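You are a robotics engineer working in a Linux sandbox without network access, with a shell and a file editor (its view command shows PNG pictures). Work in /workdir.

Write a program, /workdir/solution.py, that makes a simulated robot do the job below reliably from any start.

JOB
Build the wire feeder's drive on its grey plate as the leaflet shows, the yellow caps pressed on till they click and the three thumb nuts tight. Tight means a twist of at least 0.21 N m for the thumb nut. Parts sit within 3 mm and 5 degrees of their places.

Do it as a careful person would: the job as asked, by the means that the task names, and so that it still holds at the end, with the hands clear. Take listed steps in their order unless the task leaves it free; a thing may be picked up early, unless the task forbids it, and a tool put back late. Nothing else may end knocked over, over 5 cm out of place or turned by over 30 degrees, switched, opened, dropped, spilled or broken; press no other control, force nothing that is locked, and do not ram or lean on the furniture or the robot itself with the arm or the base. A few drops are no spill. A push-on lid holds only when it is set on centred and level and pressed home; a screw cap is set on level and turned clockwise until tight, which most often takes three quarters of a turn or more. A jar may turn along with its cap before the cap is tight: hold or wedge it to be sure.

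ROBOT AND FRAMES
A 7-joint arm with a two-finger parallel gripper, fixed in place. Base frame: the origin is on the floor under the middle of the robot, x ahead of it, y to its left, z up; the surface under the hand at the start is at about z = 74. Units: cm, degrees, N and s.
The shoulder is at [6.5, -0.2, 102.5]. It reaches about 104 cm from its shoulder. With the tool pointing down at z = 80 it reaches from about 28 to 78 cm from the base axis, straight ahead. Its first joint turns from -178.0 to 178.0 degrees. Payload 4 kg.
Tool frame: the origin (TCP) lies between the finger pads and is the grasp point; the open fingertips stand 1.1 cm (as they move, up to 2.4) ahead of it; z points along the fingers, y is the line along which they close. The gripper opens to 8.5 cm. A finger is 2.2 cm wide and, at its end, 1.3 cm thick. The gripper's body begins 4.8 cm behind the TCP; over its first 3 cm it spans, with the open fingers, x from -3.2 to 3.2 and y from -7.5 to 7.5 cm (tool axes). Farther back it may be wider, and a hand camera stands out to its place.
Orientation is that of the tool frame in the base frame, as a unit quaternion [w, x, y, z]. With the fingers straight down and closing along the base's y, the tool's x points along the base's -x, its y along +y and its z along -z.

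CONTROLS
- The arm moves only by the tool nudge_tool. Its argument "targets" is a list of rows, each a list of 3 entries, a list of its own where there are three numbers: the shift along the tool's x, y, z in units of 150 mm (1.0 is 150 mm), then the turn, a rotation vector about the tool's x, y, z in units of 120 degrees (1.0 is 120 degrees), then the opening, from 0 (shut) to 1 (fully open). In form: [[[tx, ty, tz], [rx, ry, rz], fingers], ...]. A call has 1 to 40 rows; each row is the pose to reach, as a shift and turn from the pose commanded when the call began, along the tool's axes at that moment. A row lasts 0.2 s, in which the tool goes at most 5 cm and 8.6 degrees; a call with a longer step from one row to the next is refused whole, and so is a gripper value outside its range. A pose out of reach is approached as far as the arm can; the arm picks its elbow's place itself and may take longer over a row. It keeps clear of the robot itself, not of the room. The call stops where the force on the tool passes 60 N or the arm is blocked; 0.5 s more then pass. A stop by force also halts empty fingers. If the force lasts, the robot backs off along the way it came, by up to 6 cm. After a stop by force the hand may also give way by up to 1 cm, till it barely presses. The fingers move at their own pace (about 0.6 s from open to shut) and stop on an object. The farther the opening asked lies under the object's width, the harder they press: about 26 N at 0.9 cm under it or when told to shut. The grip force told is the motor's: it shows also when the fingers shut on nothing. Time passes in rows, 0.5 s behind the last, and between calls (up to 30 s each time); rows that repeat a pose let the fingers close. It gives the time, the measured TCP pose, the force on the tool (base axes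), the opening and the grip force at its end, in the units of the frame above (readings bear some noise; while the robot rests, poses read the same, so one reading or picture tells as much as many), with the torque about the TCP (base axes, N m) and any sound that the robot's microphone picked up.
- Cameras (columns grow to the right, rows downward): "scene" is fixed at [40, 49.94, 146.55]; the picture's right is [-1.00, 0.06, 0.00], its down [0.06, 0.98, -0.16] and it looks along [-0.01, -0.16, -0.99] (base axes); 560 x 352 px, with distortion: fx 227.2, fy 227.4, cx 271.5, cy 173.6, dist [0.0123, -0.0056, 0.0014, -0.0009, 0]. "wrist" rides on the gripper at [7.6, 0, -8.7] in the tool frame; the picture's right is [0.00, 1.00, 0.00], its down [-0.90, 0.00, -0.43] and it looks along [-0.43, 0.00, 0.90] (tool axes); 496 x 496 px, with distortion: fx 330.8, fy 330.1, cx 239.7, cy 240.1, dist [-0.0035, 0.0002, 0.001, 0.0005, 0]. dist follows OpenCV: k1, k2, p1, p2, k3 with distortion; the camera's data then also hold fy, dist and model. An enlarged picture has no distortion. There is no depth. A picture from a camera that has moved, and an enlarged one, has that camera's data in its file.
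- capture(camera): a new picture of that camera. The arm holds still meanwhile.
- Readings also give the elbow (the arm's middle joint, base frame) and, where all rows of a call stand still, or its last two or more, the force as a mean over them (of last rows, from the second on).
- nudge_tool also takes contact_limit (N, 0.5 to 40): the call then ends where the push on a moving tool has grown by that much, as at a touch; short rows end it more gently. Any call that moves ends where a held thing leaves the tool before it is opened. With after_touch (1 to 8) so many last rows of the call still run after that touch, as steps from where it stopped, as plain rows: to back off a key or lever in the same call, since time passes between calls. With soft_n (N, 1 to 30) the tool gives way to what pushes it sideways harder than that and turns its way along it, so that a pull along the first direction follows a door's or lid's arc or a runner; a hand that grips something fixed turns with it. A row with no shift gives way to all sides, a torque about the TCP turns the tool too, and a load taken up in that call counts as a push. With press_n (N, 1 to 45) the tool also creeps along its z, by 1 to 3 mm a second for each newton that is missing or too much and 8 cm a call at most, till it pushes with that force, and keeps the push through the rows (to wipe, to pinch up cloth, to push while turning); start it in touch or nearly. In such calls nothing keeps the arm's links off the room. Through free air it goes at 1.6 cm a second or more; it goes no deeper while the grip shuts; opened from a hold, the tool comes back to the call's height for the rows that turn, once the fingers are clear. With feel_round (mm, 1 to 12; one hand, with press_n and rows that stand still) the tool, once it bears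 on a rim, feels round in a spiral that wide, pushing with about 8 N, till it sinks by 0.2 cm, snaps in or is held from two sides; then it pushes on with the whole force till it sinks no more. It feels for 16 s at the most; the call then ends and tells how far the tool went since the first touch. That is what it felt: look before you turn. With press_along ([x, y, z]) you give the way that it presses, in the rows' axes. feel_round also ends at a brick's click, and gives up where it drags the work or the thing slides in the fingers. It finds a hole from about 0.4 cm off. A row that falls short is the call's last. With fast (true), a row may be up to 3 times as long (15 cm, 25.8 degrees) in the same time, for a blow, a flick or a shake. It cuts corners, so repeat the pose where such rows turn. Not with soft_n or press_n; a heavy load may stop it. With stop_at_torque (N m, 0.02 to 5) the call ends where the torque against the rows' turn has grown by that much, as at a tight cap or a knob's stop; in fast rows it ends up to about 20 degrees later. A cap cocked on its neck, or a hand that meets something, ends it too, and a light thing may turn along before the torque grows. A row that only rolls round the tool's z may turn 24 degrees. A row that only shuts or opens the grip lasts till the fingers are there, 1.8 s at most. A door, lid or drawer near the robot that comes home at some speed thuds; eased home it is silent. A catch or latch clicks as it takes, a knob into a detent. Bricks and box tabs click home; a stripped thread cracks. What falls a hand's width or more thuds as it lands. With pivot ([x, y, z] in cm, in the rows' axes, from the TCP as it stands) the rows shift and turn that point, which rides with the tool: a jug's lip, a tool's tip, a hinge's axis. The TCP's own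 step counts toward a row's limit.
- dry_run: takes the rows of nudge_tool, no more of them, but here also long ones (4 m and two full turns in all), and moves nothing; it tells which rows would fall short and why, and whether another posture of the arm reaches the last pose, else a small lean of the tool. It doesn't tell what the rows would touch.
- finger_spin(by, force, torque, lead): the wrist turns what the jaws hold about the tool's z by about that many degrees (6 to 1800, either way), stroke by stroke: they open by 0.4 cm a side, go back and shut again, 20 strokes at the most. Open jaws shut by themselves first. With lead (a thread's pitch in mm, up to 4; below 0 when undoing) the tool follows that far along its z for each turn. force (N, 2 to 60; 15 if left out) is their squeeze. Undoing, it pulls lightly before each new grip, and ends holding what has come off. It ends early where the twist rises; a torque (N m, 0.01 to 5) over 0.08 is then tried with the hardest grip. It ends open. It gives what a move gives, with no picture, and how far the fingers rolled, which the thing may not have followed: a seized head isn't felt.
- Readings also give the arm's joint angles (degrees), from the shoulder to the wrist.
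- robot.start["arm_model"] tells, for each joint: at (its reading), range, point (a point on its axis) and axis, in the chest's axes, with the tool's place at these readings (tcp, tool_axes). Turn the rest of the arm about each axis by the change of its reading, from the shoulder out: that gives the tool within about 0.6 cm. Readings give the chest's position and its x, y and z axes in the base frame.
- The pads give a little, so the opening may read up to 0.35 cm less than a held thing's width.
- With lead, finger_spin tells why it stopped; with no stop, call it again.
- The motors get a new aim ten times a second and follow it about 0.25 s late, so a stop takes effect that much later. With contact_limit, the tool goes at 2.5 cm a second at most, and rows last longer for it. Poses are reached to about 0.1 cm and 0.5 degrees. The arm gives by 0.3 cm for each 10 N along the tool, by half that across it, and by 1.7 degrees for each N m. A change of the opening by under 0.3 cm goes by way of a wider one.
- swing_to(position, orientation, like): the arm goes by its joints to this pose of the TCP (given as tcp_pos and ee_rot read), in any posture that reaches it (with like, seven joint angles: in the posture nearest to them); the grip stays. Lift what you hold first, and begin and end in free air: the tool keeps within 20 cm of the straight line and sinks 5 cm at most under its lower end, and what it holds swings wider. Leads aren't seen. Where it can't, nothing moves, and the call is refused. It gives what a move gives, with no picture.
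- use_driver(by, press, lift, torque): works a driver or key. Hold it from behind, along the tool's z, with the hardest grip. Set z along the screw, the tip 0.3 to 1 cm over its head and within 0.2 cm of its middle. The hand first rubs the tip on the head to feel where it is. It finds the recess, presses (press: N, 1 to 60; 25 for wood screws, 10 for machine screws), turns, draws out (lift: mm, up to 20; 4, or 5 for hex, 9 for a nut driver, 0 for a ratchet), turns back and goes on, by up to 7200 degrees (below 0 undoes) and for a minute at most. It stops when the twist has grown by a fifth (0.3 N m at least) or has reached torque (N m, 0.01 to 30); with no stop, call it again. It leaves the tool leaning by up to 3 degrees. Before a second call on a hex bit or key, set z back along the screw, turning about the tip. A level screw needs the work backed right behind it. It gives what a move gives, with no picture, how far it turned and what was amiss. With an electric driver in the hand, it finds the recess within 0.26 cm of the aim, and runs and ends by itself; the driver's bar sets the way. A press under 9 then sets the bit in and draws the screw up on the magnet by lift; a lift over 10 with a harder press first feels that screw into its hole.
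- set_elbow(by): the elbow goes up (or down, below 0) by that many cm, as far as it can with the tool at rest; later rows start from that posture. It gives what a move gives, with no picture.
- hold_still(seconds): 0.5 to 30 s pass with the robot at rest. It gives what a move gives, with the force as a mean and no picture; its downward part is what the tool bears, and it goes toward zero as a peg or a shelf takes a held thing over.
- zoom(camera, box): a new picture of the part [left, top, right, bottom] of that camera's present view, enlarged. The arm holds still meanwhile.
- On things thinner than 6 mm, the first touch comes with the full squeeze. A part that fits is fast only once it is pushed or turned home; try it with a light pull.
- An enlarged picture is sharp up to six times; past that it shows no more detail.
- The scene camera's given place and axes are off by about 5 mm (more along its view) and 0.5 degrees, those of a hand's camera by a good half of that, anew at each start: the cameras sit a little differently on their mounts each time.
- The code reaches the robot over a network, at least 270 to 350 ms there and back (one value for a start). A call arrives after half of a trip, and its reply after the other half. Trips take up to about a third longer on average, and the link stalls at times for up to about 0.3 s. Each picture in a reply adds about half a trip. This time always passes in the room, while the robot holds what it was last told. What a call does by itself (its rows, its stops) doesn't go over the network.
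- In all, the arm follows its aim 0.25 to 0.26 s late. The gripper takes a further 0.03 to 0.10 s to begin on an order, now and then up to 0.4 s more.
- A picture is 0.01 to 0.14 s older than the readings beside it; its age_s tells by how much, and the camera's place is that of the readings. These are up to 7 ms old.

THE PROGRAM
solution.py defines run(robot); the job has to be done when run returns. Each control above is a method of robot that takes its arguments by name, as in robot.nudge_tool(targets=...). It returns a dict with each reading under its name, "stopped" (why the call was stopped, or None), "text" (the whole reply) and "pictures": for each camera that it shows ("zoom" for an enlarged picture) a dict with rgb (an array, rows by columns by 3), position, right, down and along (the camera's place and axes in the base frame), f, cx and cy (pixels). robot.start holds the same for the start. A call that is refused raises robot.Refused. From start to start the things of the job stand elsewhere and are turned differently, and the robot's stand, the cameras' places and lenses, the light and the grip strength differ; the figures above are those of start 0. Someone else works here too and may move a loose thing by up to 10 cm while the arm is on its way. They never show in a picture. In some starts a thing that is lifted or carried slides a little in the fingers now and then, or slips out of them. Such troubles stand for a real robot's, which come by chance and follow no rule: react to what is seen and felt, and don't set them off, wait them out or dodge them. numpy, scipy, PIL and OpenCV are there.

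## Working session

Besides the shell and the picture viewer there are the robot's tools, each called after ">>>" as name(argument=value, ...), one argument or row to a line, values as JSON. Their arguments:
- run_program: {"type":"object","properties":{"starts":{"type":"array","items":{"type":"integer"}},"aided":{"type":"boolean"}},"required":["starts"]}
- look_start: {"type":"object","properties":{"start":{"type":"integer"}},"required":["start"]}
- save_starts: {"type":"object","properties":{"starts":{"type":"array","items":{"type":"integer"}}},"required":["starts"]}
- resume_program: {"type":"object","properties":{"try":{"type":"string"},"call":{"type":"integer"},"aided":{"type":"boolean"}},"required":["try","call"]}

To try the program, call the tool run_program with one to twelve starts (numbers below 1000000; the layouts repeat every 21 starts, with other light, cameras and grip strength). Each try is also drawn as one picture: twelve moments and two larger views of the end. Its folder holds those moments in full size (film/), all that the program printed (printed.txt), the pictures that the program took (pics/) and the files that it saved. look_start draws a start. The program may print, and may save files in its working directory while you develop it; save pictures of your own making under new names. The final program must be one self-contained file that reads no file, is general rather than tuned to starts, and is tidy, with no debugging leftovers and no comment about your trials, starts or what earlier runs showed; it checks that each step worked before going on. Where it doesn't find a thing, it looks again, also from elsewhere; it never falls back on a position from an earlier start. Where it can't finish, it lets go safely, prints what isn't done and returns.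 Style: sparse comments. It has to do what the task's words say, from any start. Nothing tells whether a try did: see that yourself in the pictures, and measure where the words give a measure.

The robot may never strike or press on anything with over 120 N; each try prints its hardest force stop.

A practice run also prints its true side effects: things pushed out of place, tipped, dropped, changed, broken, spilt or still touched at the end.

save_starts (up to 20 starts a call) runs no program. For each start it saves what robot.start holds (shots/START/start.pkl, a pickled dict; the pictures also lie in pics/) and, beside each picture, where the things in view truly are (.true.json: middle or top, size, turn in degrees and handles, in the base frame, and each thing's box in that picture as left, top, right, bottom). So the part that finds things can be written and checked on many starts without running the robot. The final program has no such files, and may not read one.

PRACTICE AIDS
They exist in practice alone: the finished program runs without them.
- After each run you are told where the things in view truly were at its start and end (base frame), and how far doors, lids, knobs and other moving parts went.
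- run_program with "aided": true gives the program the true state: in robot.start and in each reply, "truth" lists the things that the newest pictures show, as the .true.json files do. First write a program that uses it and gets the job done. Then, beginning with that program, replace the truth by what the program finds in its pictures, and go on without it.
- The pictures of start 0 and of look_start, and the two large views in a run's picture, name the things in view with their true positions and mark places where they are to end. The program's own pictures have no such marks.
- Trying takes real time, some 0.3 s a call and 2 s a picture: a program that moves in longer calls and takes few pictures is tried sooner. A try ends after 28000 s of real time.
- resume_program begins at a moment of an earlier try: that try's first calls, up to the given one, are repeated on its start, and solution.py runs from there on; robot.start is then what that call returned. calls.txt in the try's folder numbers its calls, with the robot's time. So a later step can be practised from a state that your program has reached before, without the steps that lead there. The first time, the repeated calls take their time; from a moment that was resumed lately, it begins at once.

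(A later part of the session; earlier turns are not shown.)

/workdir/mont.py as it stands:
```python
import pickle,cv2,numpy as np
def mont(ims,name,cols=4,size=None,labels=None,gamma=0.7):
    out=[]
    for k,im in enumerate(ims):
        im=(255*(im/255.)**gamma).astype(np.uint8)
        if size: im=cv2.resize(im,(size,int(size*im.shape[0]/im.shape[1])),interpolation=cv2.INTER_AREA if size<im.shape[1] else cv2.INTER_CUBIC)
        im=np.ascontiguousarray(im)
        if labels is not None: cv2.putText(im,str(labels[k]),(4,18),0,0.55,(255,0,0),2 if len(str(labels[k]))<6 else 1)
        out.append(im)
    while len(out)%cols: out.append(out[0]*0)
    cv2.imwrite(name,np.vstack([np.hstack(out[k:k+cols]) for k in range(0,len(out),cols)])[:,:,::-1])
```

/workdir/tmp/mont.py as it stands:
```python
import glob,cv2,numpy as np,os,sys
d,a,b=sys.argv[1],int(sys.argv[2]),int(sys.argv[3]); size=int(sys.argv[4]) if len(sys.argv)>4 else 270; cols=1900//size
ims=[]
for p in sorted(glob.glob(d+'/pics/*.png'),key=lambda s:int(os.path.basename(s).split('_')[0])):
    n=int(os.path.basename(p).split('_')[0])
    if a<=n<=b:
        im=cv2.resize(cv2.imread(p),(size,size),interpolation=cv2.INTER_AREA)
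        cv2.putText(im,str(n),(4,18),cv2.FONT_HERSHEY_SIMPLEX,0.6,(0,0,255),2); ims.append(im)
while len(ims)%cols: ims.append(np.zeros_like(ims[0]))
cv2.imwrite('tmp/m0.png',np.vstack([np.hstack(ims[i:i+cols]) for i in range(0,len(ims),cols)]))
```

>>> run_program(
  starts=[500010,520948,541886,562824,583762,604700,625638,646576,667514,688452,709390,730328],
)

```text
start 500010: the program ran to its end; ended at 1802 s after 746 calls; force stops 0; side effects: none; picture: runs/041_start500010/film.png
truly, at the start (base frame, cm): brass pinion middle [18.0, 46.4, 75.3], turned 135.0 degrees; drive gear middle [18.4, 30.6, 75.0], turned -48.0 degrees; grooved drive roll middle [15.3, 52.5, 75.0], turned 62.0 degrees; drive gear middle [12.1, 63.9, 75.0], turned 81.0 degrees; grooved drive roll middle [2.5, 49.1, 75.0], turned 180.0 degrees; inlet guide middle [57.7, 32.3, 76.0], turned 118.0 degrees; centre guide middle [3.4, 60.6, 76.0], turned -34.0 degrees; outlet guide middle [7.8, 71.5, 76.0], turned 44.0 degrees; pressure arm middle [45.5, 15.6, 76.5], turned 175.0 degrees; pressure roll middle [28.0, 25.3, 75.0], turned 148.0 degrees; tension lever middle [34.0, 52.8, 75.1], turned 76.0 degrees; pressure arm middle [76.0, 12.0, 76.5], turned 43.0 degrees; pressure roll middle [45.2, 42.7, 75.0], turned 158.0 degrees; tension lever middle [63.6, 30.1, 75.1], turned 139.0 degrees; pivot bridge middle [56.7, -2.1, 74.5], turned 3.0 degrees; retaining cap middle [59.6, 17.6, 74.8], turned 67.0 degrees
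truly, at the end (base frame, cm): brass pinion middle [29.1, 31.2, 82.3], turned -175.0 degrees; drive gear middle [27.3, 35.1, 82.0], turned 140.0 degrees; grooved drive roll middle [27.3, 35.1, 84.0], turned -54.0 degrees; drive gear middle [33.0, 29.4, 82.0], turned 105.0 degrees; grooved drive roll middle [33.0, 29.4, 84.0], turned -141.0 degrees; inlet guide middle [25.9, 39.5, 83.0], turned -45.0 degrees; centre guide middle [31.6, 33.7, 83.0], turned -45.0 degrees; outlet guide middle [37.6, 27.8, 83.0], turned -45.0 degrees; pressure arm middle [30.6, 40.3, 83.5], turned -45.0 degrees; pressure roll middle [35.7, 32.2, 84.0], turned 132.0 degrees; tension lever middle [30.1, 44.7, 82.1], turned -45.0 degrees; pressure arm middle [38.2, 32.7, 83.5], turned -45.0 degrees; pressure roll middle [30.1, 37.8, 84.0], turned 174.0 degrees; tension lever middle [42.6, 32.3, 82.1], turned -45.0 degrees; pivot bridge middle [36.0, 38.0, 83.3], turned 135.0 degrees; retaining cap middle [35.7, 32.2, 85.8], turned 96.0 degrees
Setback: the gear slipped out of the fingers.
Setback: the gear slipped out of the fingers.
Setback: the lever slipped out of the fingers.
A thumb nut is tight at 0.33 N m.
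A thumb nut is tight at 0.38 N m.
A thumb nut is tight at 0.32 N m.
The drive is built: all parts are seated, both caps have clicked and the three nuts are tight.

start 520948: the program ran to its end; ended at 1952 s after 824 calls; force stops 0; side effects: none; picture: runs/041_start520948/film.png
truly, at the start (base frame, cm): brass pinion middle [32.0, 61.3, 75.3], turned -55.0 degrees; drive gear middle [23.2, 74.8, 75.0], turned -12.0 degrees; grooved drive roll middle [24.3, 31.6, 75.0], turned 129.0 degrees; drive gear middle [13.7, 62.4, 75.0], turned 142.0 degrees; grooved drive roll middle [17.7, 50.5, 75.0], turned 38.0 degrees; inlet guide middle [32.6, 71.6, 76.0], turned -13.0 degrees; centre guide middle [-5.8, 64.0, 76.0], turned 141.0 degrees; outlet guide middle [24.2, 55.4, 76.0], turned -12.0 degrees; pressure arm middle [50.0, 16.2, 76.5], turned -65.0 degrees; pressure roll middle [30.3, 28.0, 75.0], turned 113.0 degrees; tension lever middle [75.7, 8.0, 75.1], turned -39.0 degrees; pressure arm middle [63.0, 11.6, 76.5], turned -172.0 degrees; pressure roll middle [47.0, 6.0, 75.0], turned 153.0 degrees; tension lever middle [60.3, 30.4, 75.1], turned 75.0 degrees; pivot bridge middle [72.6, 22.0, 74.5], turned -18.0 degrees; retaining cap middle [72.7, 32.8, 74.8], turned 33.0 degrees
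truly, at the end (base frame, cm): brass pinion middle [32.6, 34.7, 82.3], turned 4.0 degrees; drive gear middle [36.6, 33.0, 82.0], turned -26.0 degrees; grooved drive roll middle [30.8, 38.6, 84.0], turned 10.0 degrees; drive gear middle [30.9, 38.7, 82.0], turned 171.0 degrees; grooved drive roll middle [36.5, 33.0, 84.0], turned -82.0 degrees; inlet guide middle [29.4, 43.1, 83.0], turned -45.0 degrees; centre guide middle [35.2, 37.3, 83.0], turned -45.0 degrees; outlet guide middle [41.0, 31.3, 83.0], turned -45.0 degrees; pressure arm middle [34.2, 43.8, 83.5], turned -44.0 degrees; pressure roll middle [33.7, 41.3, 84.0], turned -52.0 degrees; tension lever middle [46.1, 35.8, 82.1], turned -45.0 degrees; pressure arm middle [41.7, 36.3, 83.5], turned -46.0 degrees; pressure roll middle [39.3, 35.8, 84.0], turned -178.0 degrees; tension lever middle [33.8, 48.2, 82.1], turned -45.0 degrees; pivot bridge middle [39.6, 41.6, 83.3], turned 135.0 degrees; retaining cap middle [39.3, 35.8, 85.8], turned 48.0 degrees
The arm ended short of its goal and goes on from there.
Setback: the red arm slipped out of the fingers.
Setback: the cap slipped out of the fingers.
A thumb nut is tight at 0.32 N m.
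A thumb nut is tight at 0.34 N m.
A thumb nut is tight at 0.36 N m.
The drive is built: all parts are seated, both caps have clicked and the three nuts are tight.

start 541886: the program ran to its end; ended at 1947 s after 826 calls; force stops 0; side effects: none; picture: runs/041_start541886/film.png
truly, at the start (base frame, cm): brass pinion middle [46.6, 57.0, 75.3], turned 148.0 degrees; drive gear middle [32.1, 30.8, 75.0], turned -119.0 degrees; grooved drive roll middle [23.9, 69.1, 75.0], turned -15.0 degrees; drive gear middle [35.2, 68.7, 75.0], turned -76.0 degrees; grooved drive roll middle [26.7, 52.9, 75.0], turned 14.0 degrees; inlet guide middle [15.5, 50.7, 76.0], turned 40.0 degrees; centre guide middle [8.0, 71.2, 76.0], turned 0.0 degrees; outlet guide middle [32.3, 56.8, 76.0], turned 1.0 degrees; pressure arm middle [49.0, 18.0, 76.5], turned 41.0 degrees; pressure roll middle [75.7, 20.3, 75.0], turned -62.0 degrees; tension lever middle [59.1, 26.7, 75.1], turned 60.0 degrees; pressure arm middle [59.2, 12.7, 76.5], turned -9.0 degrees; pressure roll middle [39.4, 21.6, 75.0], turned -83.0 degrees; tension lever middle [77.6, 6.2, 75.1], turned -117.0 degrees; pivot bridge middle [70.8, 35.4, 74.5], turned -81.0 degrees; retaining cap middle [70.6, 24.3, 74.8], turned 5.0 degrees
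truly, at the end (base frame, cm): brass pinion middle [39.7, 34.7, 82.3], turned -142.0 degrees; drive gear middle [38.0, 38.7, 82.0], turned -50.0 degrees; grooved drive roll middle [43.6, 33.0, 84.0], turned -140.0 degrees; drive gear middle [43.6, 33.0, 82.0], turned 139.0 degrees; grooved drive roll middle [37.9, 38.7, 84.0], turned -106.0 degrees; inlet guide middle [36.4, 43.1, 83.0], turned -45.0 degrees; centre guide middle [42.3, 37.3, 83.0], turned -45.0 degrees; outlet guide middle [48.2, 31.4, 83.0], turned -45.0 degrees; pressure arm middle [41.2, 43.8, 83.5], turned -45.0 degrees; pressure roll middle [46.4, 35.7, 84.0], turned -151.0 degrees; tension lever middle [40.8, 48.3, 82.1], turned 135.0 degrees; pressure arm middle [48.8, 36.2, 83.5], turned -45.0 degrees; pressure roll middle [40.7, 41.4, 84.0], turned -68.0 degrees; tension lever middle [53.2, 35.8, 82.1], turned -45.0 degrees; pivot bridge middle [46.6, 41.6, 83.3], turned 135.0 degrees; retaining cap middle [46.4, 35.7, 85.8], turned 30.0 degrees
Setback: the fingers missed the gear.
Setback: the gear slipped out of the fingers.
Setback: the lever slipped out of the fingers.
Setback: the fingers missed the lever.
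A thumb nut is tight at 0.33 N m.
A thumb nut is tight at 0.34 N m.
A thumb nut is tight at 0.34 N m.
The drive is built: all parts are seated, both caps have clicked and the three nuts are tight.

start 562824: the program ran to its end; ended at 1854 s after 769 calls; force stops 0; side effects: none; picture: runs/041_start562824/film.png
truly, at the start (base frame, cm): brass pinion middle [45.3, 8.7, 75.3], turned -6.0 degrees; drive gear middle [33.6, 45.8, 75.0], turned -158.0 degrees; grooved drive roll middle [35.0, 27.1, 75.0], turned 135.0 degrees; drive gear middle [22.5, 34.0, 75.0], turned -142.0 degrees; grooved drive roll middle [37.0, 18.6, 75.0], turned -12.0 degrees; inlet guide middle [43.1, 42.1, 76.0], turned 34.0 degrees; centre guide middle [21.8, 49.6, 76.0], turned -158.0 degrees; outlet guide middle [38.8, 34.6, 76.0], turned -81.0 degrees; pressure arm middle [65.9, -2.9, 76.5], turned -124.0 degrees; pressure roll middle [82.2, 1.7, 75.0], turned 142.0 degrees; tension lever middle [75.4, 11.1, 75.1], turned 176.0 degrees; pressure arm middle [78.5, -7.2, 76.5], turned 109.0 degrees; pressure roll middle [51.0, -4.9, 75.0], turned -142.0 degrees; tension lever middle [61.9, 25.0, 75.1], turned 19.0 degrees; pivot bridge middle [92.7, -10.9, 74.5], turned 143.0 degrees; retaining cap middle [45.6, 1.9, 74.8], turned 130.0 degrees
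truly, at the end (base frame, cm): brass pinion middle [50.3, 10.0, 82.3], turned -88.0 degrees; drive gear middle [54.2, 8.3, 82.0], turned 132.0 degrees; grooved drive roll middle [54.2, 8.3, 84.0], turned 40.0 degrees; drive gear middle [48.5, 13.9, 82.0], turned 139.0 degrees; grooved drive roll middle [48.5, 13.9, 84.0], turned -23.0 degrees; inlet guide middle [47.0, 18.3, 83.0], turned -45.0 degrees; centre guide middle [52.8, 12.5, 83.0], turned 135.0 degrees; outlet guide middle [58.7, 6.5, 83.0], turned -45.0 degrees; pressure arm middle [51.9, 19.1, 83.5], turned -45.0 degrees; pressure roll middle [57.0, 10.9, 84.0], turned -173.0 degrees; tension lever middle [51.4, 23.5, 82.1], turned -45.0 degrees; pressure arm middle [59.4, 11.5, 83.5], turned -45.0 degrees; pressure roll middle [51.4, 16.7, 84.0], turned -97.0 degrees; tension lever middle [63.8, 11.0, 82.1], turned -45.0 degrees; pivot bridge middle [57.2, 16.8, 83.3], turned 135.0 degrees; retaining cap middle [51.4, 16.7, 85.8], turned 150.0 degrees
A thumb nut is tight at 0.35 N m.
A thumb nut is tight at 0.32 N m.
A thumb nut is tight at 0.32 N m.
The drive is built: all parts are seated, both caps have clicked and the three nuts are tight.

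start 583762: the program ran to its end; ended at 2053 s after 865 calls; force stops 0; side effects: none; picture: runs/041_start583762/film.png
truly, at the start (base frame, cm): brass pinion middle [28.7, 55.0, 75.3], turned -11.0 degrees; drive gear middle [14.5, 76.6, 75.0], turned 129.0 degrees; grooved drive roll middle [34.5, 59.1, 75.0], turned -68.0 degrees; drive gear middle [26.8, 66.7, 75.0], turned 176.0 degrees; grooved drive roll middle [10.6, 56.7, 75.0], turned -27.0 degrees; inlet guide middle [27.0, 33.4, 76.0], turned -21.0 degrees; centre guide middle [29.5, 76.7, 76.0], turned -69.0 degrees; outlet guide middle [3.3, 68.8, 76.0], turned -17.0 degrees; pressure arm middle [53.7, 8.9, 76.5], turned 57.0 degrees; pressure roll middle [49.8, 17.5, 75.0], turned 14.0 degrees; tension lever middle [64.4, 31.9, 75.1], turned 36.0 degrees; pressure arm middle [32.5, 25.1, 76.5], turned -39.0 degrees; pressure roll middle [62.5, 4.6, 75.0], turned 33.0 degrees; tension lever middle [66.5, -5.1, 75.1], turned 122.0 degrees; pivot bridge middle [66.5, 18.2, 74.5], turned 128.0 degrees; retaining cap middle [82.1, 23.6, 74.8], turned -4.0 degrees
truly, at the end (base frame, cm): brass pinion middle [36.2, 31.2, 82.3], turned 44.0 degrees; drive gear middle [40.1, 29.5, 82.0], turned -22.0 degrees; grooved drive roll middle [34.4, 35.1, 84.0], turned -175.0 degrees; drive gear middle [34.4, 35.1, 82.0], turned -141.0 degrees; grooved drive roll middle [40.1, 29.4, 84.0], turned 10.0 degrees; inlet guide middle [32.9, 39.5, 83.0], turned -45.0 degrees; centre guide middle [38.7, 33.7, 83.0], turned -45.0 degrees; outlet guide middle [44.6, 27.7, 83.0], turned -45.0 degrees; pressure arm middle [37.8, 40.3, 83.5], turned -45.0 degrees; pressure roll middle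 [37.2, 37.9, 84.0], turned 44.0 degrees; tension lever middle [37.3, 44.6, 82.1], turned -47.0 degrees; pressure arm middle [45.3, 32.7, 83.5], turned -45.0 degrees; pressure roll middle [42.8, 32.2, 84.0], turned 78.0 degrees; tension lever middle [49.7, 32.3, 82.1], turned -45.0 degrees; pivot bridge middle [43.1, 38.1, 83.3], turned -45.0 degrees; retaining cap middle [42.8, 32.2, 85.8], turned -39.0 degrees
Setback: the fingers missed the gear.
Setback: the drive roll slipped out of the fingers.
Setback: the drive roll slipped out of the fingers.
Setback: the blue arm slipped out of the fingers.
Setback: the cap slipped out of the fingers.
A thumb nut is tight at 0.32 N m.
A thumb nut is tight at 0.36 N m.
A thumb nut is tight at 0.31 N m.
The drive is built: all parts are seated, both caps have clicked and the three nuts are tight.

start 604700: the program ran to its end; ended at 1778 s after 765 calls; force stops 0; side effects: none; picture: runs/041_start604700/film.png
truly, at the start (base frame, cm): brass pinion middle [32.5, 48.7, 75.3], turned -141.0 degrees; drive gear middle [16.3, 57.2, 75.0], turned 26.0 degrees; grooved drive roll middle [23.0, 48.1, 75.0], turned -112.0 degrees; drive gear middle [6.3, 56.0, 75.0], turned -57.0 degrees; grooved drive roll middle [44.8, 64.8, 75.0], turned 174.0 degrees; inlet guide middle [65.3, 38.1, 76.0], turned -107.0 degrees; centre guide middle [47.2, 71.6, 76.0], turned -63.0 degrees; outlet guide middle [29.1, 43.5, 76.0], turned 109.0 degrees; pressure arm middle [36.9, 24.5, 76.5], turned -10.0 degrees; pressure roll middle [63.3, 7.8, 75.0], turned -50.0 degrees; tension lever middle [85.3, 27.9, 75.1], turned 144.0 degrees; pressure arm middle [69.5, 27.7, 76.5], turned 132.0 degrees; pressure roll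 middle [73.4, -1.5, 75.0], turned -65.0 degrees; tension lever middle [59.6, 17.8, 75.1], turned -132.0 degrees; pivot bridge middle [73.8, 8.9, 74.5], turned 97.0 degrees; retaining cap middle [76.1, 17.8, 74.8], turned -45.0 degrees
truly, at the end (base frame, cm): brass pinion middle [43.3, 31.2, 82.3], turned -66.0 degrees; drive gear middle [41.5, 35.1, 82.0], turned -70.0 degrees; grooved drive roll middle [41.5, 35.1, 84.0], turned -48.0 degrees; drive gear middle [47.1, 29.5, 82.0], turned -172.0 degrees; grooved drive roll middle [47.1, 29.5, 84.0], turned 55.0 degrees; inlet guide middle [40.0, 39.5, 83.0], turned -45.0 degrees; centre guide middle [45.7, 33.8, 83.0], turned 135.0 degrees; outlet guide middle [51.7, 27.8, 83.0], turned -45.0 degrees; pressure arm middle [44.8, 40.3, 83.5], turned -45.0 degrees; pressure roll middle [44.3, 37.9, 84.0], turned -20.0 degrees; tension lever middle [56.8, 32.3, 82.1], turned -45.0 degrees; pressure arm middle [52.3, 32.7, 83.5], turned -45.0 degrees; pressure roll middle [49.8, 32.2, 84.0], turned -20.0 degrees; tension lever middle [44.3, 44.7, 82.1], turned -46.0 degrees; pivot bridge middle [50.1, 38.1, 83.3], turned -46.0 degrees; retaining cap middle [49.9, 32.2, 85.8], turned -26.0 degrees
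Setback: the pressure roll slipped out of the fingers.
A thumb nut is tight at 0.34 N m.
A thumb nut is tight at 0.35 N m.
A thumb nut is tight at 0.35 N m.
The drive is built: all parts are seated, both caps have clicked and the three nuts are tight.

start 625638: the program ran to its end; ended at 1803 s after 758 calls; force stops 0; side effects: none; picture: runs/041_start625638/film.png
truly, at the start (base frame, cm): brass pinion middle [32.1, 32.4, 75.3], turned -60.0 degrees; drive gear middle [9.5, 75.5, 75.0], turned 124.0 degrees; grooved drive roll middle [47.6, 52.4, 75.0], turned 173.0 degrees; drive gear middle [15.2, 51.9, 75.0], turned -61.0 degrees; grooved drive roll middle [21.9, 70.5, 75.0], turned 103.0 degrees; inlet guide middle [33.1, 63.4, 76.0], turned -140.0 degrees; centre guide middle [21.0, 58.0, 76.0], turned 115.0 degrees; outlet guide middle [-2.2, 66.4, 76.0], turned 119.0 degrees; pressure arm middle [49.1, 26.0, 76.5], turned 88.0 degrees; pressure roll middle [83.9, 21.4, 75.0], turned -77.0 degrees; tension lever middle [62.7, 28.1, 75.1], turned 65.0 degrees; pressure arm middle [58.3, 17.8, 76.5], turned 142.0 degrees; pressure roll middle [75.2, 7.8, 75.0], turned -178.0 degrees; tension lever middle [70.1, 19.2, 75.1], turned -104.0 degrees; pivot bridge middle [67.7, 42.1, 74.5], turned -116.0 degrees; retaining cap middle [74.4, 48.0, 74.8], turned -71.0 degrees
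truly, at the end (base frame, cm): brass pinion middle [36.1, 38.3, 82.3], turned -150.0 degrees; drive gear middle [40.1, 36.5, 82.0], turned 90.0 degrees; grooved drive roll middle [34.4, 42.2, 84.0], turned 73.0 degrees; drive gear middle [34.4, 42.2, 82.0], turned -20.0 degrees; grooved drive roll middle [40.1, 36.5, 84.0], turned 157.0 degrees; inlet guide middle [32.9, 46.6, 83.0], turned -45.0 degrees; centre guide middle [38.7, 40.8, 83.0], turned 135.0 degrees; outlet guide middle [44.6, 34.9, 83.0], turned -45.0 degrees; pressure arm middle [37.7, 47.4, 83.5], turned -45.0 degrees; pressure roll middle [42.9, 39.2, 84.0], turned -92.0 degrees; tension lever middle [37.2, 51.7, 82.1], turned -45.0 degrees; pressure arm middle [45.3, 39.8, 83.5], turned -45.0 degrees; pressure roll middle [37.1, 44.9, 84.0], turned -133.0 degrees; tension lever middle [49.7, 39.3, 82.1], turned -44.0 degrees; pivot bridge middle [43.1, 45.2, 83.3], turned -45.0 degrees; retaining cap middle [42.8, 39.3, 85.8], turned -12.0 degrees
Setback: the fingers missed the drive roll.
A thumb nut is tight at 0.40 N m.
A thumb nut is tight at 0.34 N m.
A thumb nut is tight at 0.31 N m.
The drive is built: all parts are seated, both caps have clicked and the three nuts are tight.

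start 646576: the program ran to its end; ended at 1760 s after 765 calls; force stops 0; side effects: none; picture: runs/041_start646576/film.png
truly, at the start (base frame, cm): brass pinion middle [41.2, 52.6, 75.3], turned -155.0 degrees; drive gear middle [3.8, 80.0, 75.0], turned -5.0 degrees; grooved drive roll middle [27.7, 87.6, 75.0], turned -170.0 degrees; drive gear middle [0.6, 58.8, 75.0], turned 167.0 degrees; grooved drive roll middle [8.1, 47.9, 75.0], turned 31.0 degrees; inlet guide middle [29.8, 24.1, 76.0], turned -167.0 degrees; centre guide middle [-6.5, 71.0, 76.0], turned -81.0 degrees; outlet guide middle [15.8, 67.5, 76.0], turned -68.0 degrees; pressure arm middle [44.4, 20.7, 76.5], turned -34.0 degrees; pressure roll middle [23.5, 34.5, 75.0], turned -161.0 degrees; tension lever middle [59.3, 34.4, 75.1], turned -54.0 degrees; pressure arm middle [79.1, 14.5, 76.5], turned -17.0 degrees; pressure roll middle [56.4, 21.0, 75.0], turned -180.0 degrees; tension lever middle [60.4, 9.9, 75.1], turned -129.0 degrees; pivot bridge middle [51.6, 38.2, 74.5], turned 176.0 degrees; retaining cap middle [55.6, 42.3, 74.8], turned -175.0 degrees
truly, at the end (base frame, cm): brass pinion middle [29.1, 38.3, 82.3], turned -64.0 degrees; drive gear middle [33.0, 36.5, 82.0], turned -31.0 degrees; grooved drive roll middle [33.0, 36.5, 84.0], turned -140.0 degrees; drive gear middle [27.4, 42.2, 82.0], turned -169.0 degrees; grooved drive roll middle [27.3, 42.2, 84.0], turned -99.0 degrees; inlet guide middle [25.8, 46.6, 83.0], turned -45.0 degrees; centre guide middle [31.6, 40.8, 83.0], turned -45.0 degrees; outlet guide middle [37.6, 34.9, 83.0], turned -45.0 degrees; pressure arm middle [30.6, 47.4, 83.5], turned -45.0 degrees; pressure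 roll middle [30.1, 44.9, 84.0], turned 34.0 degrees; tension lever middle [30.2, 51.8, 82.1], turned -46.0 degrees; pressure arm middle [38.2, 39.8, 83.5], turned -45.0 degrees; pressure roll middle [35.8, 39.3, 84.0], turned -164.0 degrees; tension lever middle [42.6, 39.4, 82.1], turned -44.0 degrees; pivot bridge middle [36.0, 45.1, 83.3], turned -45.0 degrees; retaining cap middle [30.1, 44.9, 85.8], turned -161.0 degrees
The arm ended short of its goal and goes on from there.
Setback: the fingers missed the outlet guide.
Setback: the fingers missed the outlet guide.
A thumb nut is tight at 0.36 N m.
A thumb nut is tight at 0.33 N m.
A thumb nut is tight at 0.33 N m.
The drive is built: all parts are seated, both caps have clicked and the three nuts are tight.

start 667514: the program ran to its end; ended at 1763 s after 747 calls; force stops 0; side effects: none; picture: runs/041_start667514/film.png
truly, at the start (base frame, cm): brass pinion middle [35.1, 38.8, 75.3], turned -176.0 degrees; drive gear middle [37.1, 24.5, 75.0], turned -133.0 degrees; grooved drive roll middle [58.5, 47.8, 75.0], turned -86.0 degrees; drive gear middle [44.1, 34.1, 75.0], turned 55.0 degrees; grooved drive roll middle [39.3, 46.1, 75.0], turned -125.0 degrees; inlet guide middle [34.0, 0.4, 76.0], turned -111.0 degrees; centre guide middle [57.0, 19.2, 76.0], turned 105.0 degrees; outlet guide middle [35.3, 13.7, 76.0], turned 46.0 degrees; pressure arm middle [43.9, -22.7, 76.5], turned 139.0 degrees; pressure roll middle [54.5, -19.9, 75.0], turned -118.0 degrees; tension lever middle [64.9, 2.5, 75.1], turned -163.0 degrees; pressure arm middle [43.7, -35.0, 76.5], turned 167.0 degrees; pressure roll middle [69.9, -31.3, 75.0], turned -127.0 degrees; tension lever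 middle [67.9, -42.9, 75.1], turned -63.0 degrees; pivot bridge middle [63.3, -9.9, 74.5], turned -33.0 degrees; retaining cap middle [55.3, -13.7, 74.8], turned 97.0 degrees
truly, at the end (base frame, cm): brass pinion middle [42.6, 1.5, 82.3], turned -143.0 degrees; drive gear middle [44.2, 5.5, 82.0], turned -125.0 degrees; grooved drive roll middle [44.2, -2.5, 84.0], turned 131.0 degrees; drive gear middle [44.2, -2.5, 82.0], turned -55.0 degrees; grooved drive roll middle [44.2, 5.5, 84.0], turned -90.0 degrees; inlet guide middle [46.2, 9.7, 83.0], turned -90.0 degrees; centre guide middle [46.2, 1.5, 83.0], turned 90.0 degrees; outlet guide middle [46.2, -6.9, 83.0], turned -90.0 degrees; pressure arm middle [50.2, 6.8, 83.5], turned -90.0 degrees; pressure roll middle [48.0, 5.5, 84.0], turned -104.0 degrees; tension lever middle [53.0, 10.2, 82.1], turned -92.0 degrees; pressure arm middle [50.2, -3.8, 83.5], turned -90.0 degrees; pressure roll middle [48.1, -2.5, 84.0], turned -98.0 degrees; tension lever middle [52.9, -7.3, 82.1], turned -90.0 degrees; pivot bridge middle [52.3, 1.4, 83.3], turned 90.0 degrees; retaining cap middle [48.1, 5.5, 85.8], turned 177.0 degrees
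Setback: the fingers missed the gear.
Setback: the lever slipped out of the fingers.
Setback: the lever slipped out of the fingers.
A thumb nut is tight at 0.34 N m.
A thumb nut is tight at 0.36 N m.
A thumb nut is tight at 0.36 N m.
The drive is built: all parts are seated, both caps have clicked and the three nuts are tight.

start 688452: the program ran to its end; ended at 1822 s after 758 calls; force stops 0; side effects: none; picture: runs/041_start688452/film.png
truly, at the start (base frame, cm): brass pinion middle [29.2, 45.6, 75.3], turned 108.0 degrees; drive gear middle [33.5, 57.1, 75.0], turned 150.0 degrees; grooved drive roll middle [52.8, 50.4, 75.0], turned 100.0 degrees; drive gear middle [25.3, 54.6, 75.0], turned 52.0 degrees; grooved drive roll middle [30.5, 66.6, 75.0], turned 76.0 degrees; inlet guide middle [33.9, 84.0, 76.0], turned 40.0 degrees; centre guide middle [4.8, 61.8, 76.0], turned -160.0 degrees; outlet guide middle [13.5, 68.9, 76.0], turned -22.0 degrees; pressure arm middle [63.5, 21.0, 76.5], turned -49.0 degrees; pressure roll middle [56.6, 14.3, 75.0], turned 31.0 degrees; tension lever middle [49.7, 17.1, 75.1], turned -64.0 degrees; pressure arm middle [73.4, 3.0, 76.5], turned -40.0 degrees; pressure roll middle [79.5, 40.5, 75.0], turned 33.0 degrees; tension lever middle [62.9, 39.0, 75.1], turned 19.0 degrees; pivot bridge middle [56.4, 29.7, 74.5], turned -140.0 degrees; retaining cap middle [37.3, 30.4, 74.8], turned 13.0 degrees
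truly, at the end (base frame, cm): brass pinion middle [39.7, 34.7, 82.3], turned 108.0 degrees; drive gear middle [37.9, 38.6, 82.0], turned -152.0 degrees; grooved drive roll middle [37.9, 38.7, 84.0], turned 15.0 degrees; drive gear middle [43.6, 33.0, 82.0], turned -53.0 degrees; grooved drive roll middle [43.6, 32.9, 84.0], turned -49.0 degrees; inlet guide middle [36.4, 43.1, 83.0], turned -45.0 degrees; centre guide middle [42.2, 37.3, 83.0], turned 135.0 degrees; outlet guide middle [48.2, 31.3, 83.0], turned -45.0 degrees; pressure arm middle [41.2, 43.9, 83.5], turned -45.0 degrees; pressure roll middle [40.7, 41.4, 84.0], turned 76.0 degrees; tension lever middle [53.2, 35.8, 82.1], turned -45.0 degrees; pressure arm middle [48.8, 36.3, 83.5], turned -45.0 degrees; pressure roll middle [46.3, 35.7, 84.0], turned 3.0 degrees; tension lever middle [40.8, 48.2, 82.1], turned -45.0 degrees; pivot bridge middle [46.6, 41.6, 83.3], turned -45.0 degrees; retaining cap middle [40.7, 41.4, 85.8], turned 18.0 degrees
Setback: the fingers missed the red arm.
A thumb nut is tight at 0.36 N m.
A thumb nut is tight at 0.32 N m.
A thumb nut is tight at 0.37 N m.
The drive is built: all parts are seated, both caps have clicked and the three nuts are tight.

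start 709390: the program ran to its end; ended at 1909 s after 772 calls; force stops 0; side effects: none; picture: runs/041_start709390/film.png
truly, at the start (base frame, cm): brass pinion middle [70.8, 4.0, 75.3], turned 102.0 degrees; drive gear middle [65.0, 19.8, 75.0], turned -94.0 degrees; grooved drive roll middle [63.0, 32.1, 75.0], turned 58.0 degrees; drive gear middle [46.9, 36.4, 75.0], turned 1.0 degrees; grooved drive roll middle [55.8, 18.5, 75.0], turned 125.0 degrees; inlet guide middle [65.9, 39.0, 76.0], turned 83.0 degrees; centre guide middle [60.2, 44.0, 76.0], turned 96.0 degrees; outlet guide middle [46.8, 13.9, 76.0], turned 131.0 degrees; pressure arm middle [53.5, -23.3, 76.5], turned -103.0 degrees; pressure roll middle [56.1, -14.1, 75.0], turned 97.0 degrees; tension lever middle [47.8, -0.3, 75.1], turned 179.0 degrees; pressure arm middle [61.3, -36.9, 76.5], turned 7.0 degrees; pressure roll middle [74.1, -6.1, 75.0], turned 22.0 degrees; tension lever middle [46.2, -21.3, 75.1], turned -177.0 degrees; pivot bridge middle [71.2, -13.5, 74.5], turned 33.0 degrees; retaining cap middle [68.6, -20.8, 74.8], turned 10.0 degrees
truly, at the end (base frame, cm): brass pinion middle [52.7, 1.5, 82.3], turned 176.0 degrees; drive gear middle [54.2, 5.5, 82.0], turned -69.0 degrees; grooved drive roll middle [54.1, -2.5, 84.0], turned 112.0 degrees; drive gear middle [54.1, -2.5, 82.0], turned -120.0 degrees; grooved drive roll middle [54.2, 5.5, 84.0], turned -80.0 degrees; inlet guide middle [56.2, 9.7, 83.0], turned -90.0 degrees; centre guide middle [56.2, 1.5, 83.0], turned -90.0 degrees; outlet guide middle [56.2, -6.9, 83.0], turned -90.0 degrees; pressure arm middle [60.1, 6.9, 83.5], turned -90.0 degrees; pressure roll middle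 [58.0, 5.5, 84.0], turned 166.0 degrees; tension lever middle [62.9, 10.3, 82.1], turned -90.0 degrees; pressure arm middle [60.1, -3.8, 83.5], turned -90.0 degrees; pressure roll middle [58.1, -2.5, 84.0], turned 21.0 degrees; tension lever middle [62.9, -7.3, 82.1], turned -90.0 degrees; pivot bridge middle [62.3, 1.5, 83.3], turned 90.0 degrees; retaining cap middle [58.1, 5.5, 85.8], turned 30.0 degrees
Setback: the lever slipped out of the fingers.
A thumb nut is tight at 0.38 N m.
A thumb nut is tight at 0.37 N m.
A thumb nut is tight at 0.31 N m.
The drive is built: all parts are seated, both caps have clicked and the three nuts are tight.

start 730328: the program ran to its end; ended at 1664 s after 705 calls; force stops 0; side effects: none; picture: runs/041_start730328/film.png
truly, at the start (base frame, cm): brass pinion middle [20.1, 38.7, 75.3], turned -60.0 degrees; drive gear middle [32.5, 21.6, 75.0], turned 69.0 degrees; grooved drive roll middle [1.8, 59.5, 75.0], turned 176.0 degrees; drive gear middle [18.7, 74.5, 75.0], turned -152.0 degrees; grooved drive roll middle [11.3, 46.3, 75.0], turned -45.0 degrees; inlet guide middle [28.6, 44.4, 76.0], turned 10.0 degrees; centre guide middle [27.2, 50.8, 76.0], turned 22.0 degrees; outlet guide middle [29.2, 58.8, 76.0], turned -83.0 degrees; pressure arm middle [78.9, 3.4, 76.5], turned 87.0 degrees; pressure roll middle [51.4, 41.5, 75.0], turned -113.0 degrees; tension lever middle [58.1, 28.0, 75.1], turned -158.0 degrees; pressure arm middle [63.7, -2.5, 76.5], turned -45.0 degrees; pressure roll middle [58.2, 38.0, 75.0], turned 78.0 degrees; tension lever middle [52.5, 10.7, 75.1], turned -109.0 degrees; pivot bridge middle [70.1, 15.6, 74.5], turned 97.0 degrees; retaining cap middle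 [59.7, 13.6, 74.8], turned 2.0 degrees
truly, at the end (base frame, cm): brass pinion middle [36.2, 31.3, 82.3], turned 25.0 degrees; drive gear middle [34.4, 35.1, 82.0], turned 168.0 degrees; grooved drive roll middle [40.1, 29.5, 84.0], turned -139.0 degrees; drive gear middle [40.0, 29.5, 82.0], turned 109.0 degrees; grooved drive roll middle [34.4, 35.1, 84.0], turned 5.0 degrees; inlet guide middle [32.9, 39.5, 83.0], turned -45.0 degrees; centre guide middle [38.7, 33.7, 83.0], turned -45.0 degrees; outlet guide middle [44.7, 27.8, 83.0], turned -45.0 degrees; pressure arm middle [37.7, 40.3, 83.5], turned -45.0 degrees; pressure roll middle [37.2, 37.8, 84.0], turned -98.0 degrees; tension lever middle [37.2, 44.7, 82.1], turned -45.0 degrees; pressure arm middle [45.2, 32.7, 83.5], turned -45.0 degrees; pressure roll middle [42.8, 32.2, 84.0], turned 80.0 degrees; tension lever middle [49.7, 32.3, 82.1], turned -45.0 degrees; pivot bridge middle [43.1, 38.1, 83.3], turned 135.0 degrees; retaining cap middle [42.8, 32.2, 85.8], turned 27.0 degrees
Setback: the pressure roll slipped out of the fingers.
A thumb nut is tight at 0.32 N m.
A thumb nut is tight at 0.34 N m.
A thumb nut is tight at 0.33 N m.
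The drive is built: all parts are seated, both caps have clicked and the three nuts are tight.
```

```bash
cd /workdir; cat > tmp/ends.py <<'E'
import glob,cv2,numpy as np,os,sys
ims=[]
for d in sorted(glob.glob(f'runs/{sys.argv[1]}_*')):
    p=sorted(glob.glob(d+'/pics/*.png'),key=lambda s:int(os.path.basename(s).split('_')[0]))[-1]
    im=cv2.resize(cv2.imread(p),(470,470),interpolation=cv2.INTER_AREA); cv2.putText(im,d.split('start')[1],(4,22),0,0.8,(0,0,255),2); ims.append(im)
while len(ims)%4: ims.append(0*ims[0])
cv2.imwrite('tmp/ends.png',np.vstack([np.hstack(ims[i:i+4]) for i in range(0,len(ims),4)]))
E
python3 tmp/ends.py 041; head -c 600 runs/041_start667514/calls.txt; echo; cat runs/041_start667514/pics/$(ls runs/041_start667514/pics | grep json | tail -1)
```

```text
1 10.9 s swing_to
2 11.3 s zoom
3 15.9 s dry_run
4 18.9 s nudge_tool
5 19.3 s zoom
6 20.0 s dry_run
7 24.3 s nudge_tool
8 24.6 s zoom
9 25.2 s dry_run
10 29.1 s nudge_tool
11 29.4 s zoom
12 30.0 s dry_run
13 34.3 s nudge_tool
14 34.6 s zoom
15 39.2 s dry_run
16 43.5 s nudge_tool
17 43.8 s zoom
18 44.4 s dry_run
19 48.2 s nudge_tool
20 48.5 s zoom
21 49.2 s zoom
22 50.6 s zoom
23 51.8 s zoom
24 53.2 s zoom
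25 54.5 s zoom
26 55.8 s zoom
27 57.2 s dry_run
28 59.8 s nudge_tool
29 60.2 s zoom
30 60.9 s zoom
31 62.3 s zoom
32 63.5 s zoom
33 65.4 s zoom
34 66.9 s dry_run
35 71.6 s nudge_tool
36 71.9 
{"position": [50.91, 1.53, 115.35], "right": [0.0383, -0.9992, -0.0029], "down": [-0.9818, -0.0381, 0.186], "along": [-0.186, -0.0043, -0.9826], "f": 579.9, "cx": 239.9, "cy": 329.2, "age_s": 0.025}
```

View /workdir/tmp/ends.png

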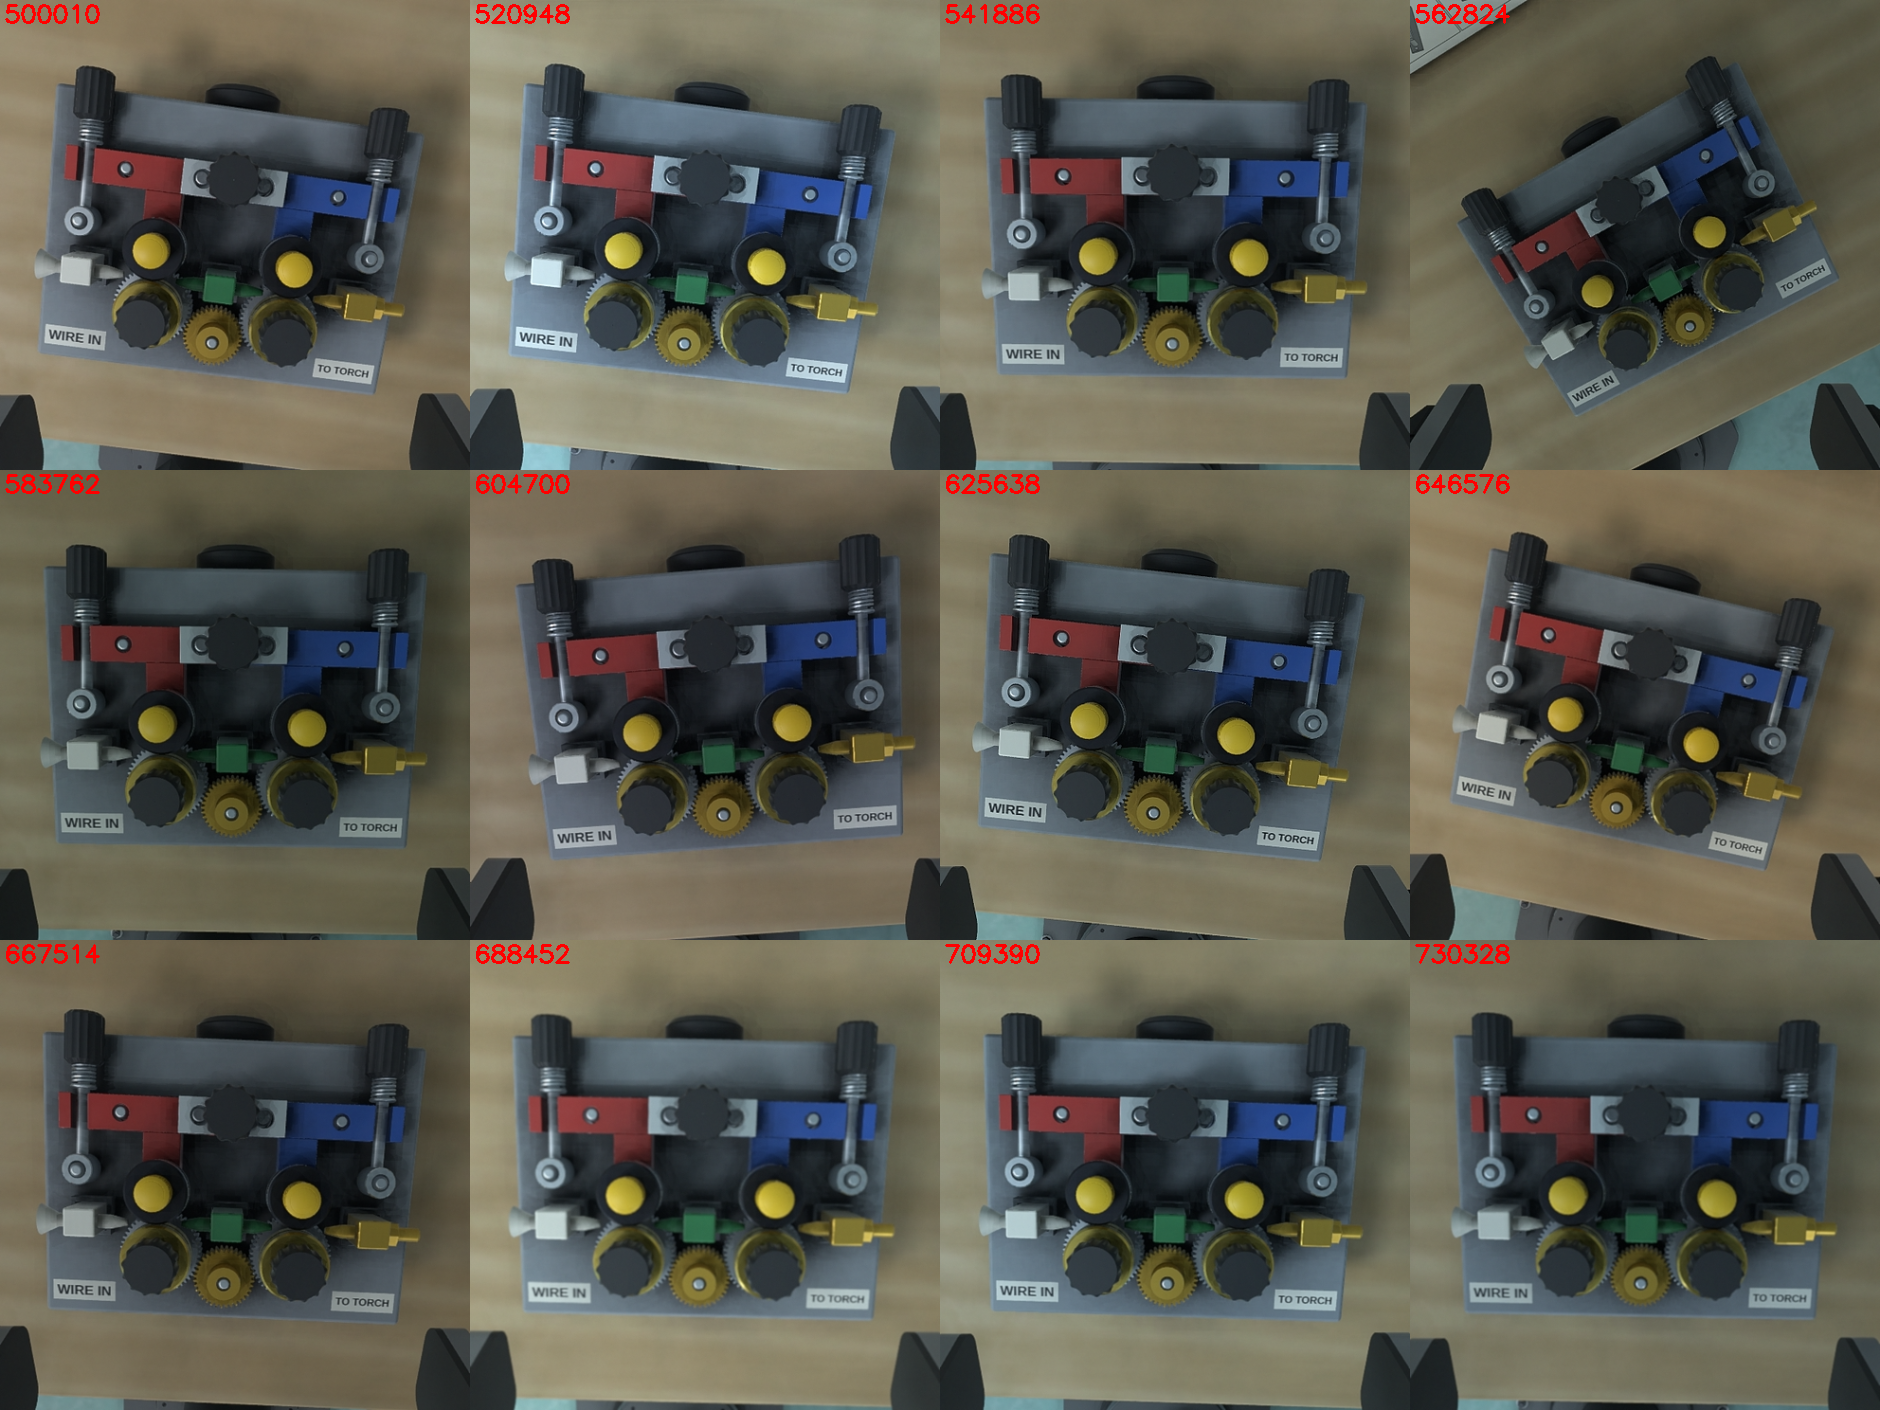

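```bash
cd /workdir; ls runs/041_start667514/pics | grep png | awk -F_ '{printf "%s ",$1}' | tail -c 420; echo; sed -n 470,600p runs/041_start667514/calls.txt | awk '{printf "%s:%s:%s ", $1,$2,substr($4,1,3)}'; python3 tmp/mont.py runs/041_start667514 545 680 235
```

```text
236 240 243 247 251 260 262 266 269 273 277 285 287 291 294 298 299 304 309 311 316 319 322 326 332 334 338 341 344 348 355 357 361 364 367 372 377 379 383 386 390 394 399 401 405 408 412 416 421 423 428 431 434 438 443 445 449 453 456 460 467 470 471 475 476 480 487 490 491 496 504 505 512 516 522 524 528 531 534 543 544 552 556 561 563 567 570 574 578 584 586 645 649 653 657 662 664 727 731 736 740 745 747 804 808 
470:1097.1:zoo 471:1098.9:nud 472:1099.2:zoo 473:1103.2:nud 474:1104.5:nud 475:1106.5:nud 476:1106.9:zoo 477:1107.4:dry 478:1109.8:nud 479:1110.2:zoo 480:1111.7:dry 481:1117.3:nud 482:1117.6:zoo 483:1119.1:nud 484:1124.3:nud 485:1125.8:nud 486:1126.9:nud 487:1128.2:dry 488:1128.8:dry 489:1134.5:nud 490:1136.6:set 491:1137.0:zoo 492:1137.6:zoo 493:1140.2:nud 494:1142.2:nud 495:1143.7:nud 496:1145.3:nud 497:1146.1:dry 498:1149.0:nud 499:1149.3:zoo 500:1150.8:nud 501:1156.0:nud 502:1157.5:nud 503:1157.8:zoo 504:1159.4:nud 505:1163.3:dry 506:1168.4:nud 507:1169.8:nud 508:1170.2:zoo 509:1172.2:nud 510:1172.5:zoo 511:1176.5:nud 512:1178.1:nud 513:1180.2:nud 514:1180.5:zoo 515:1181.1:dry 516:1183.5:nud 517:1183.8:zoo 518:1185.9:dry 519:1190.0:nud 520:1191.4:set 521:1191.7:zoo 522:1193.4:nud 523:1198.7:nud 524:1200.1:nud 525:1200.4:zoo 526:1202.1:nud 527:1209.0:dry 528:1213.9:nud 529:1215.3:nud 530:1215.7:zoo 531:1217.6:nud 532:1217.9:zoo 533:1220.3:nud 534:1223.6:nud 535:1226.9:nud 536:1229.1:nud 537:1232.4:nud 538:1234.6:nud 539:1238.3:nud 540:1240.5:nud 541:1243.9:nud 542:1246.2:nud 543:1249.8:nud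 544:1251.9:nud 545:1255.3:nud 546:1257.5:nud 547:1260.9:nud 548:1263.0:nud 549:1266.4:nud 550:1268.6:nud 551:1272.1:nud 552:1274.3:nud 553:1277.5:nud 554:1279.7:nud 555:1283.1:nud 556:1285.3:nud 557:1288.8:nud 558:1290.9:nud 559:1294.3:nud 560:1296.6:nud 561:1300.0:nud 562:1302.1:nud 563:1305.5:nud 564:1307.7:nud 565:1311.2:nud 566:1314.1:nud 567:1318.2:nud 568:1320.4:nud 569:1323.8:nud 570:1325.9:nud 571:1329.5:nud 572:1331.7:nud 573:1335.1:nud 574:1337.3:nud 575:1340.8:nud 576:1343.0:nud 577:1346.3:nud 578:1348.5:nud 579:1351.9:nud 580:1354.0:nud 581:1357.5:nud 582:1359.1:nud 583:1361.4:nud 584:1362.6:nud 585:1363.9:nud 586:1365.1:nud 587:1366.6:nud 588:1368.6:nud 589:1368.9:zoo 590:1369.5:dry 591:1372.7:nud 592:1373.9:set 593:1374.2:zoo 594:1376.0:dry 595:1380.7:nud 596:1382.7:set 597:1383.0:zoo 598:1384.8:nud 599:1390.1:nud 600:1391.7:nud 
```

View /workdir/tmp/m0.png

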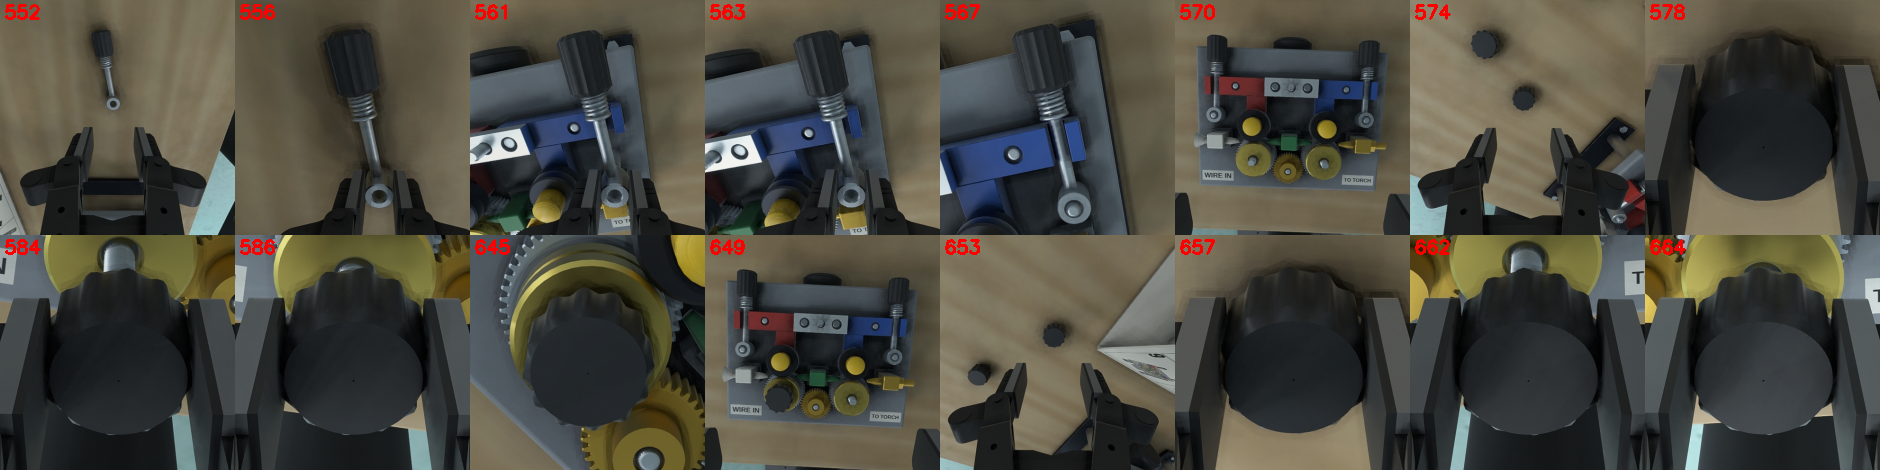

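```bash
cd /workdir; python3 tmp/mont.py runs/041_start667514 456 545 235; python3 - <<'E'
import glob,json,os
for p in sorted(glob.glob('/workdir/runs/041_start667514/pics/*.json'),key=lambda s:int(os.path.basename(s).split('_')[0])):
    n=int(os.path.basename(p).split('_')[0])
    if 456<=n<=545: print(n,json.load(open(p))['position'],end='; ')
E
```

```text
456 [68.52, -0.14, 94.95]; 460 [68.64, -0.1, 85.9]; 467 [50.78, 1.64, 115.32]; 470 [62.86, 11.29, 116.05]; 471 [62.86, 11.28, 116.04]; 475 [68.64, 7.26, 95.39]; 476 [68.64, 7.25, 95.43]; 480 [68.56, 7.38, 86.32]; 487 [50.83, 1.67, 115.28]; 490 [64.25, 11.44, 116.14]; 491 [64.24, 11.44, 116.15]; 496 [57.28, 11.71, 95.56]; 504 [50.51, 18.6, 90.65]; 505 [50.51, 18.59, 90.65]; 512 [56.27, 21.61, 95.37]; 516 [56.39, 21.56, 86.35]; 522 [56.87, 11.76, 97.21]; 524 [56.83, 11.85, 96.16]; 528 [56.91, 11.89, 103.32]; 531 [50.81, 1.63, 115.29]; 534 [70.27, -41.44, 95.98]; 543 [50.27, -36.44, 91.55]; 544 [50.27, -36.43, 91.54]; 
```

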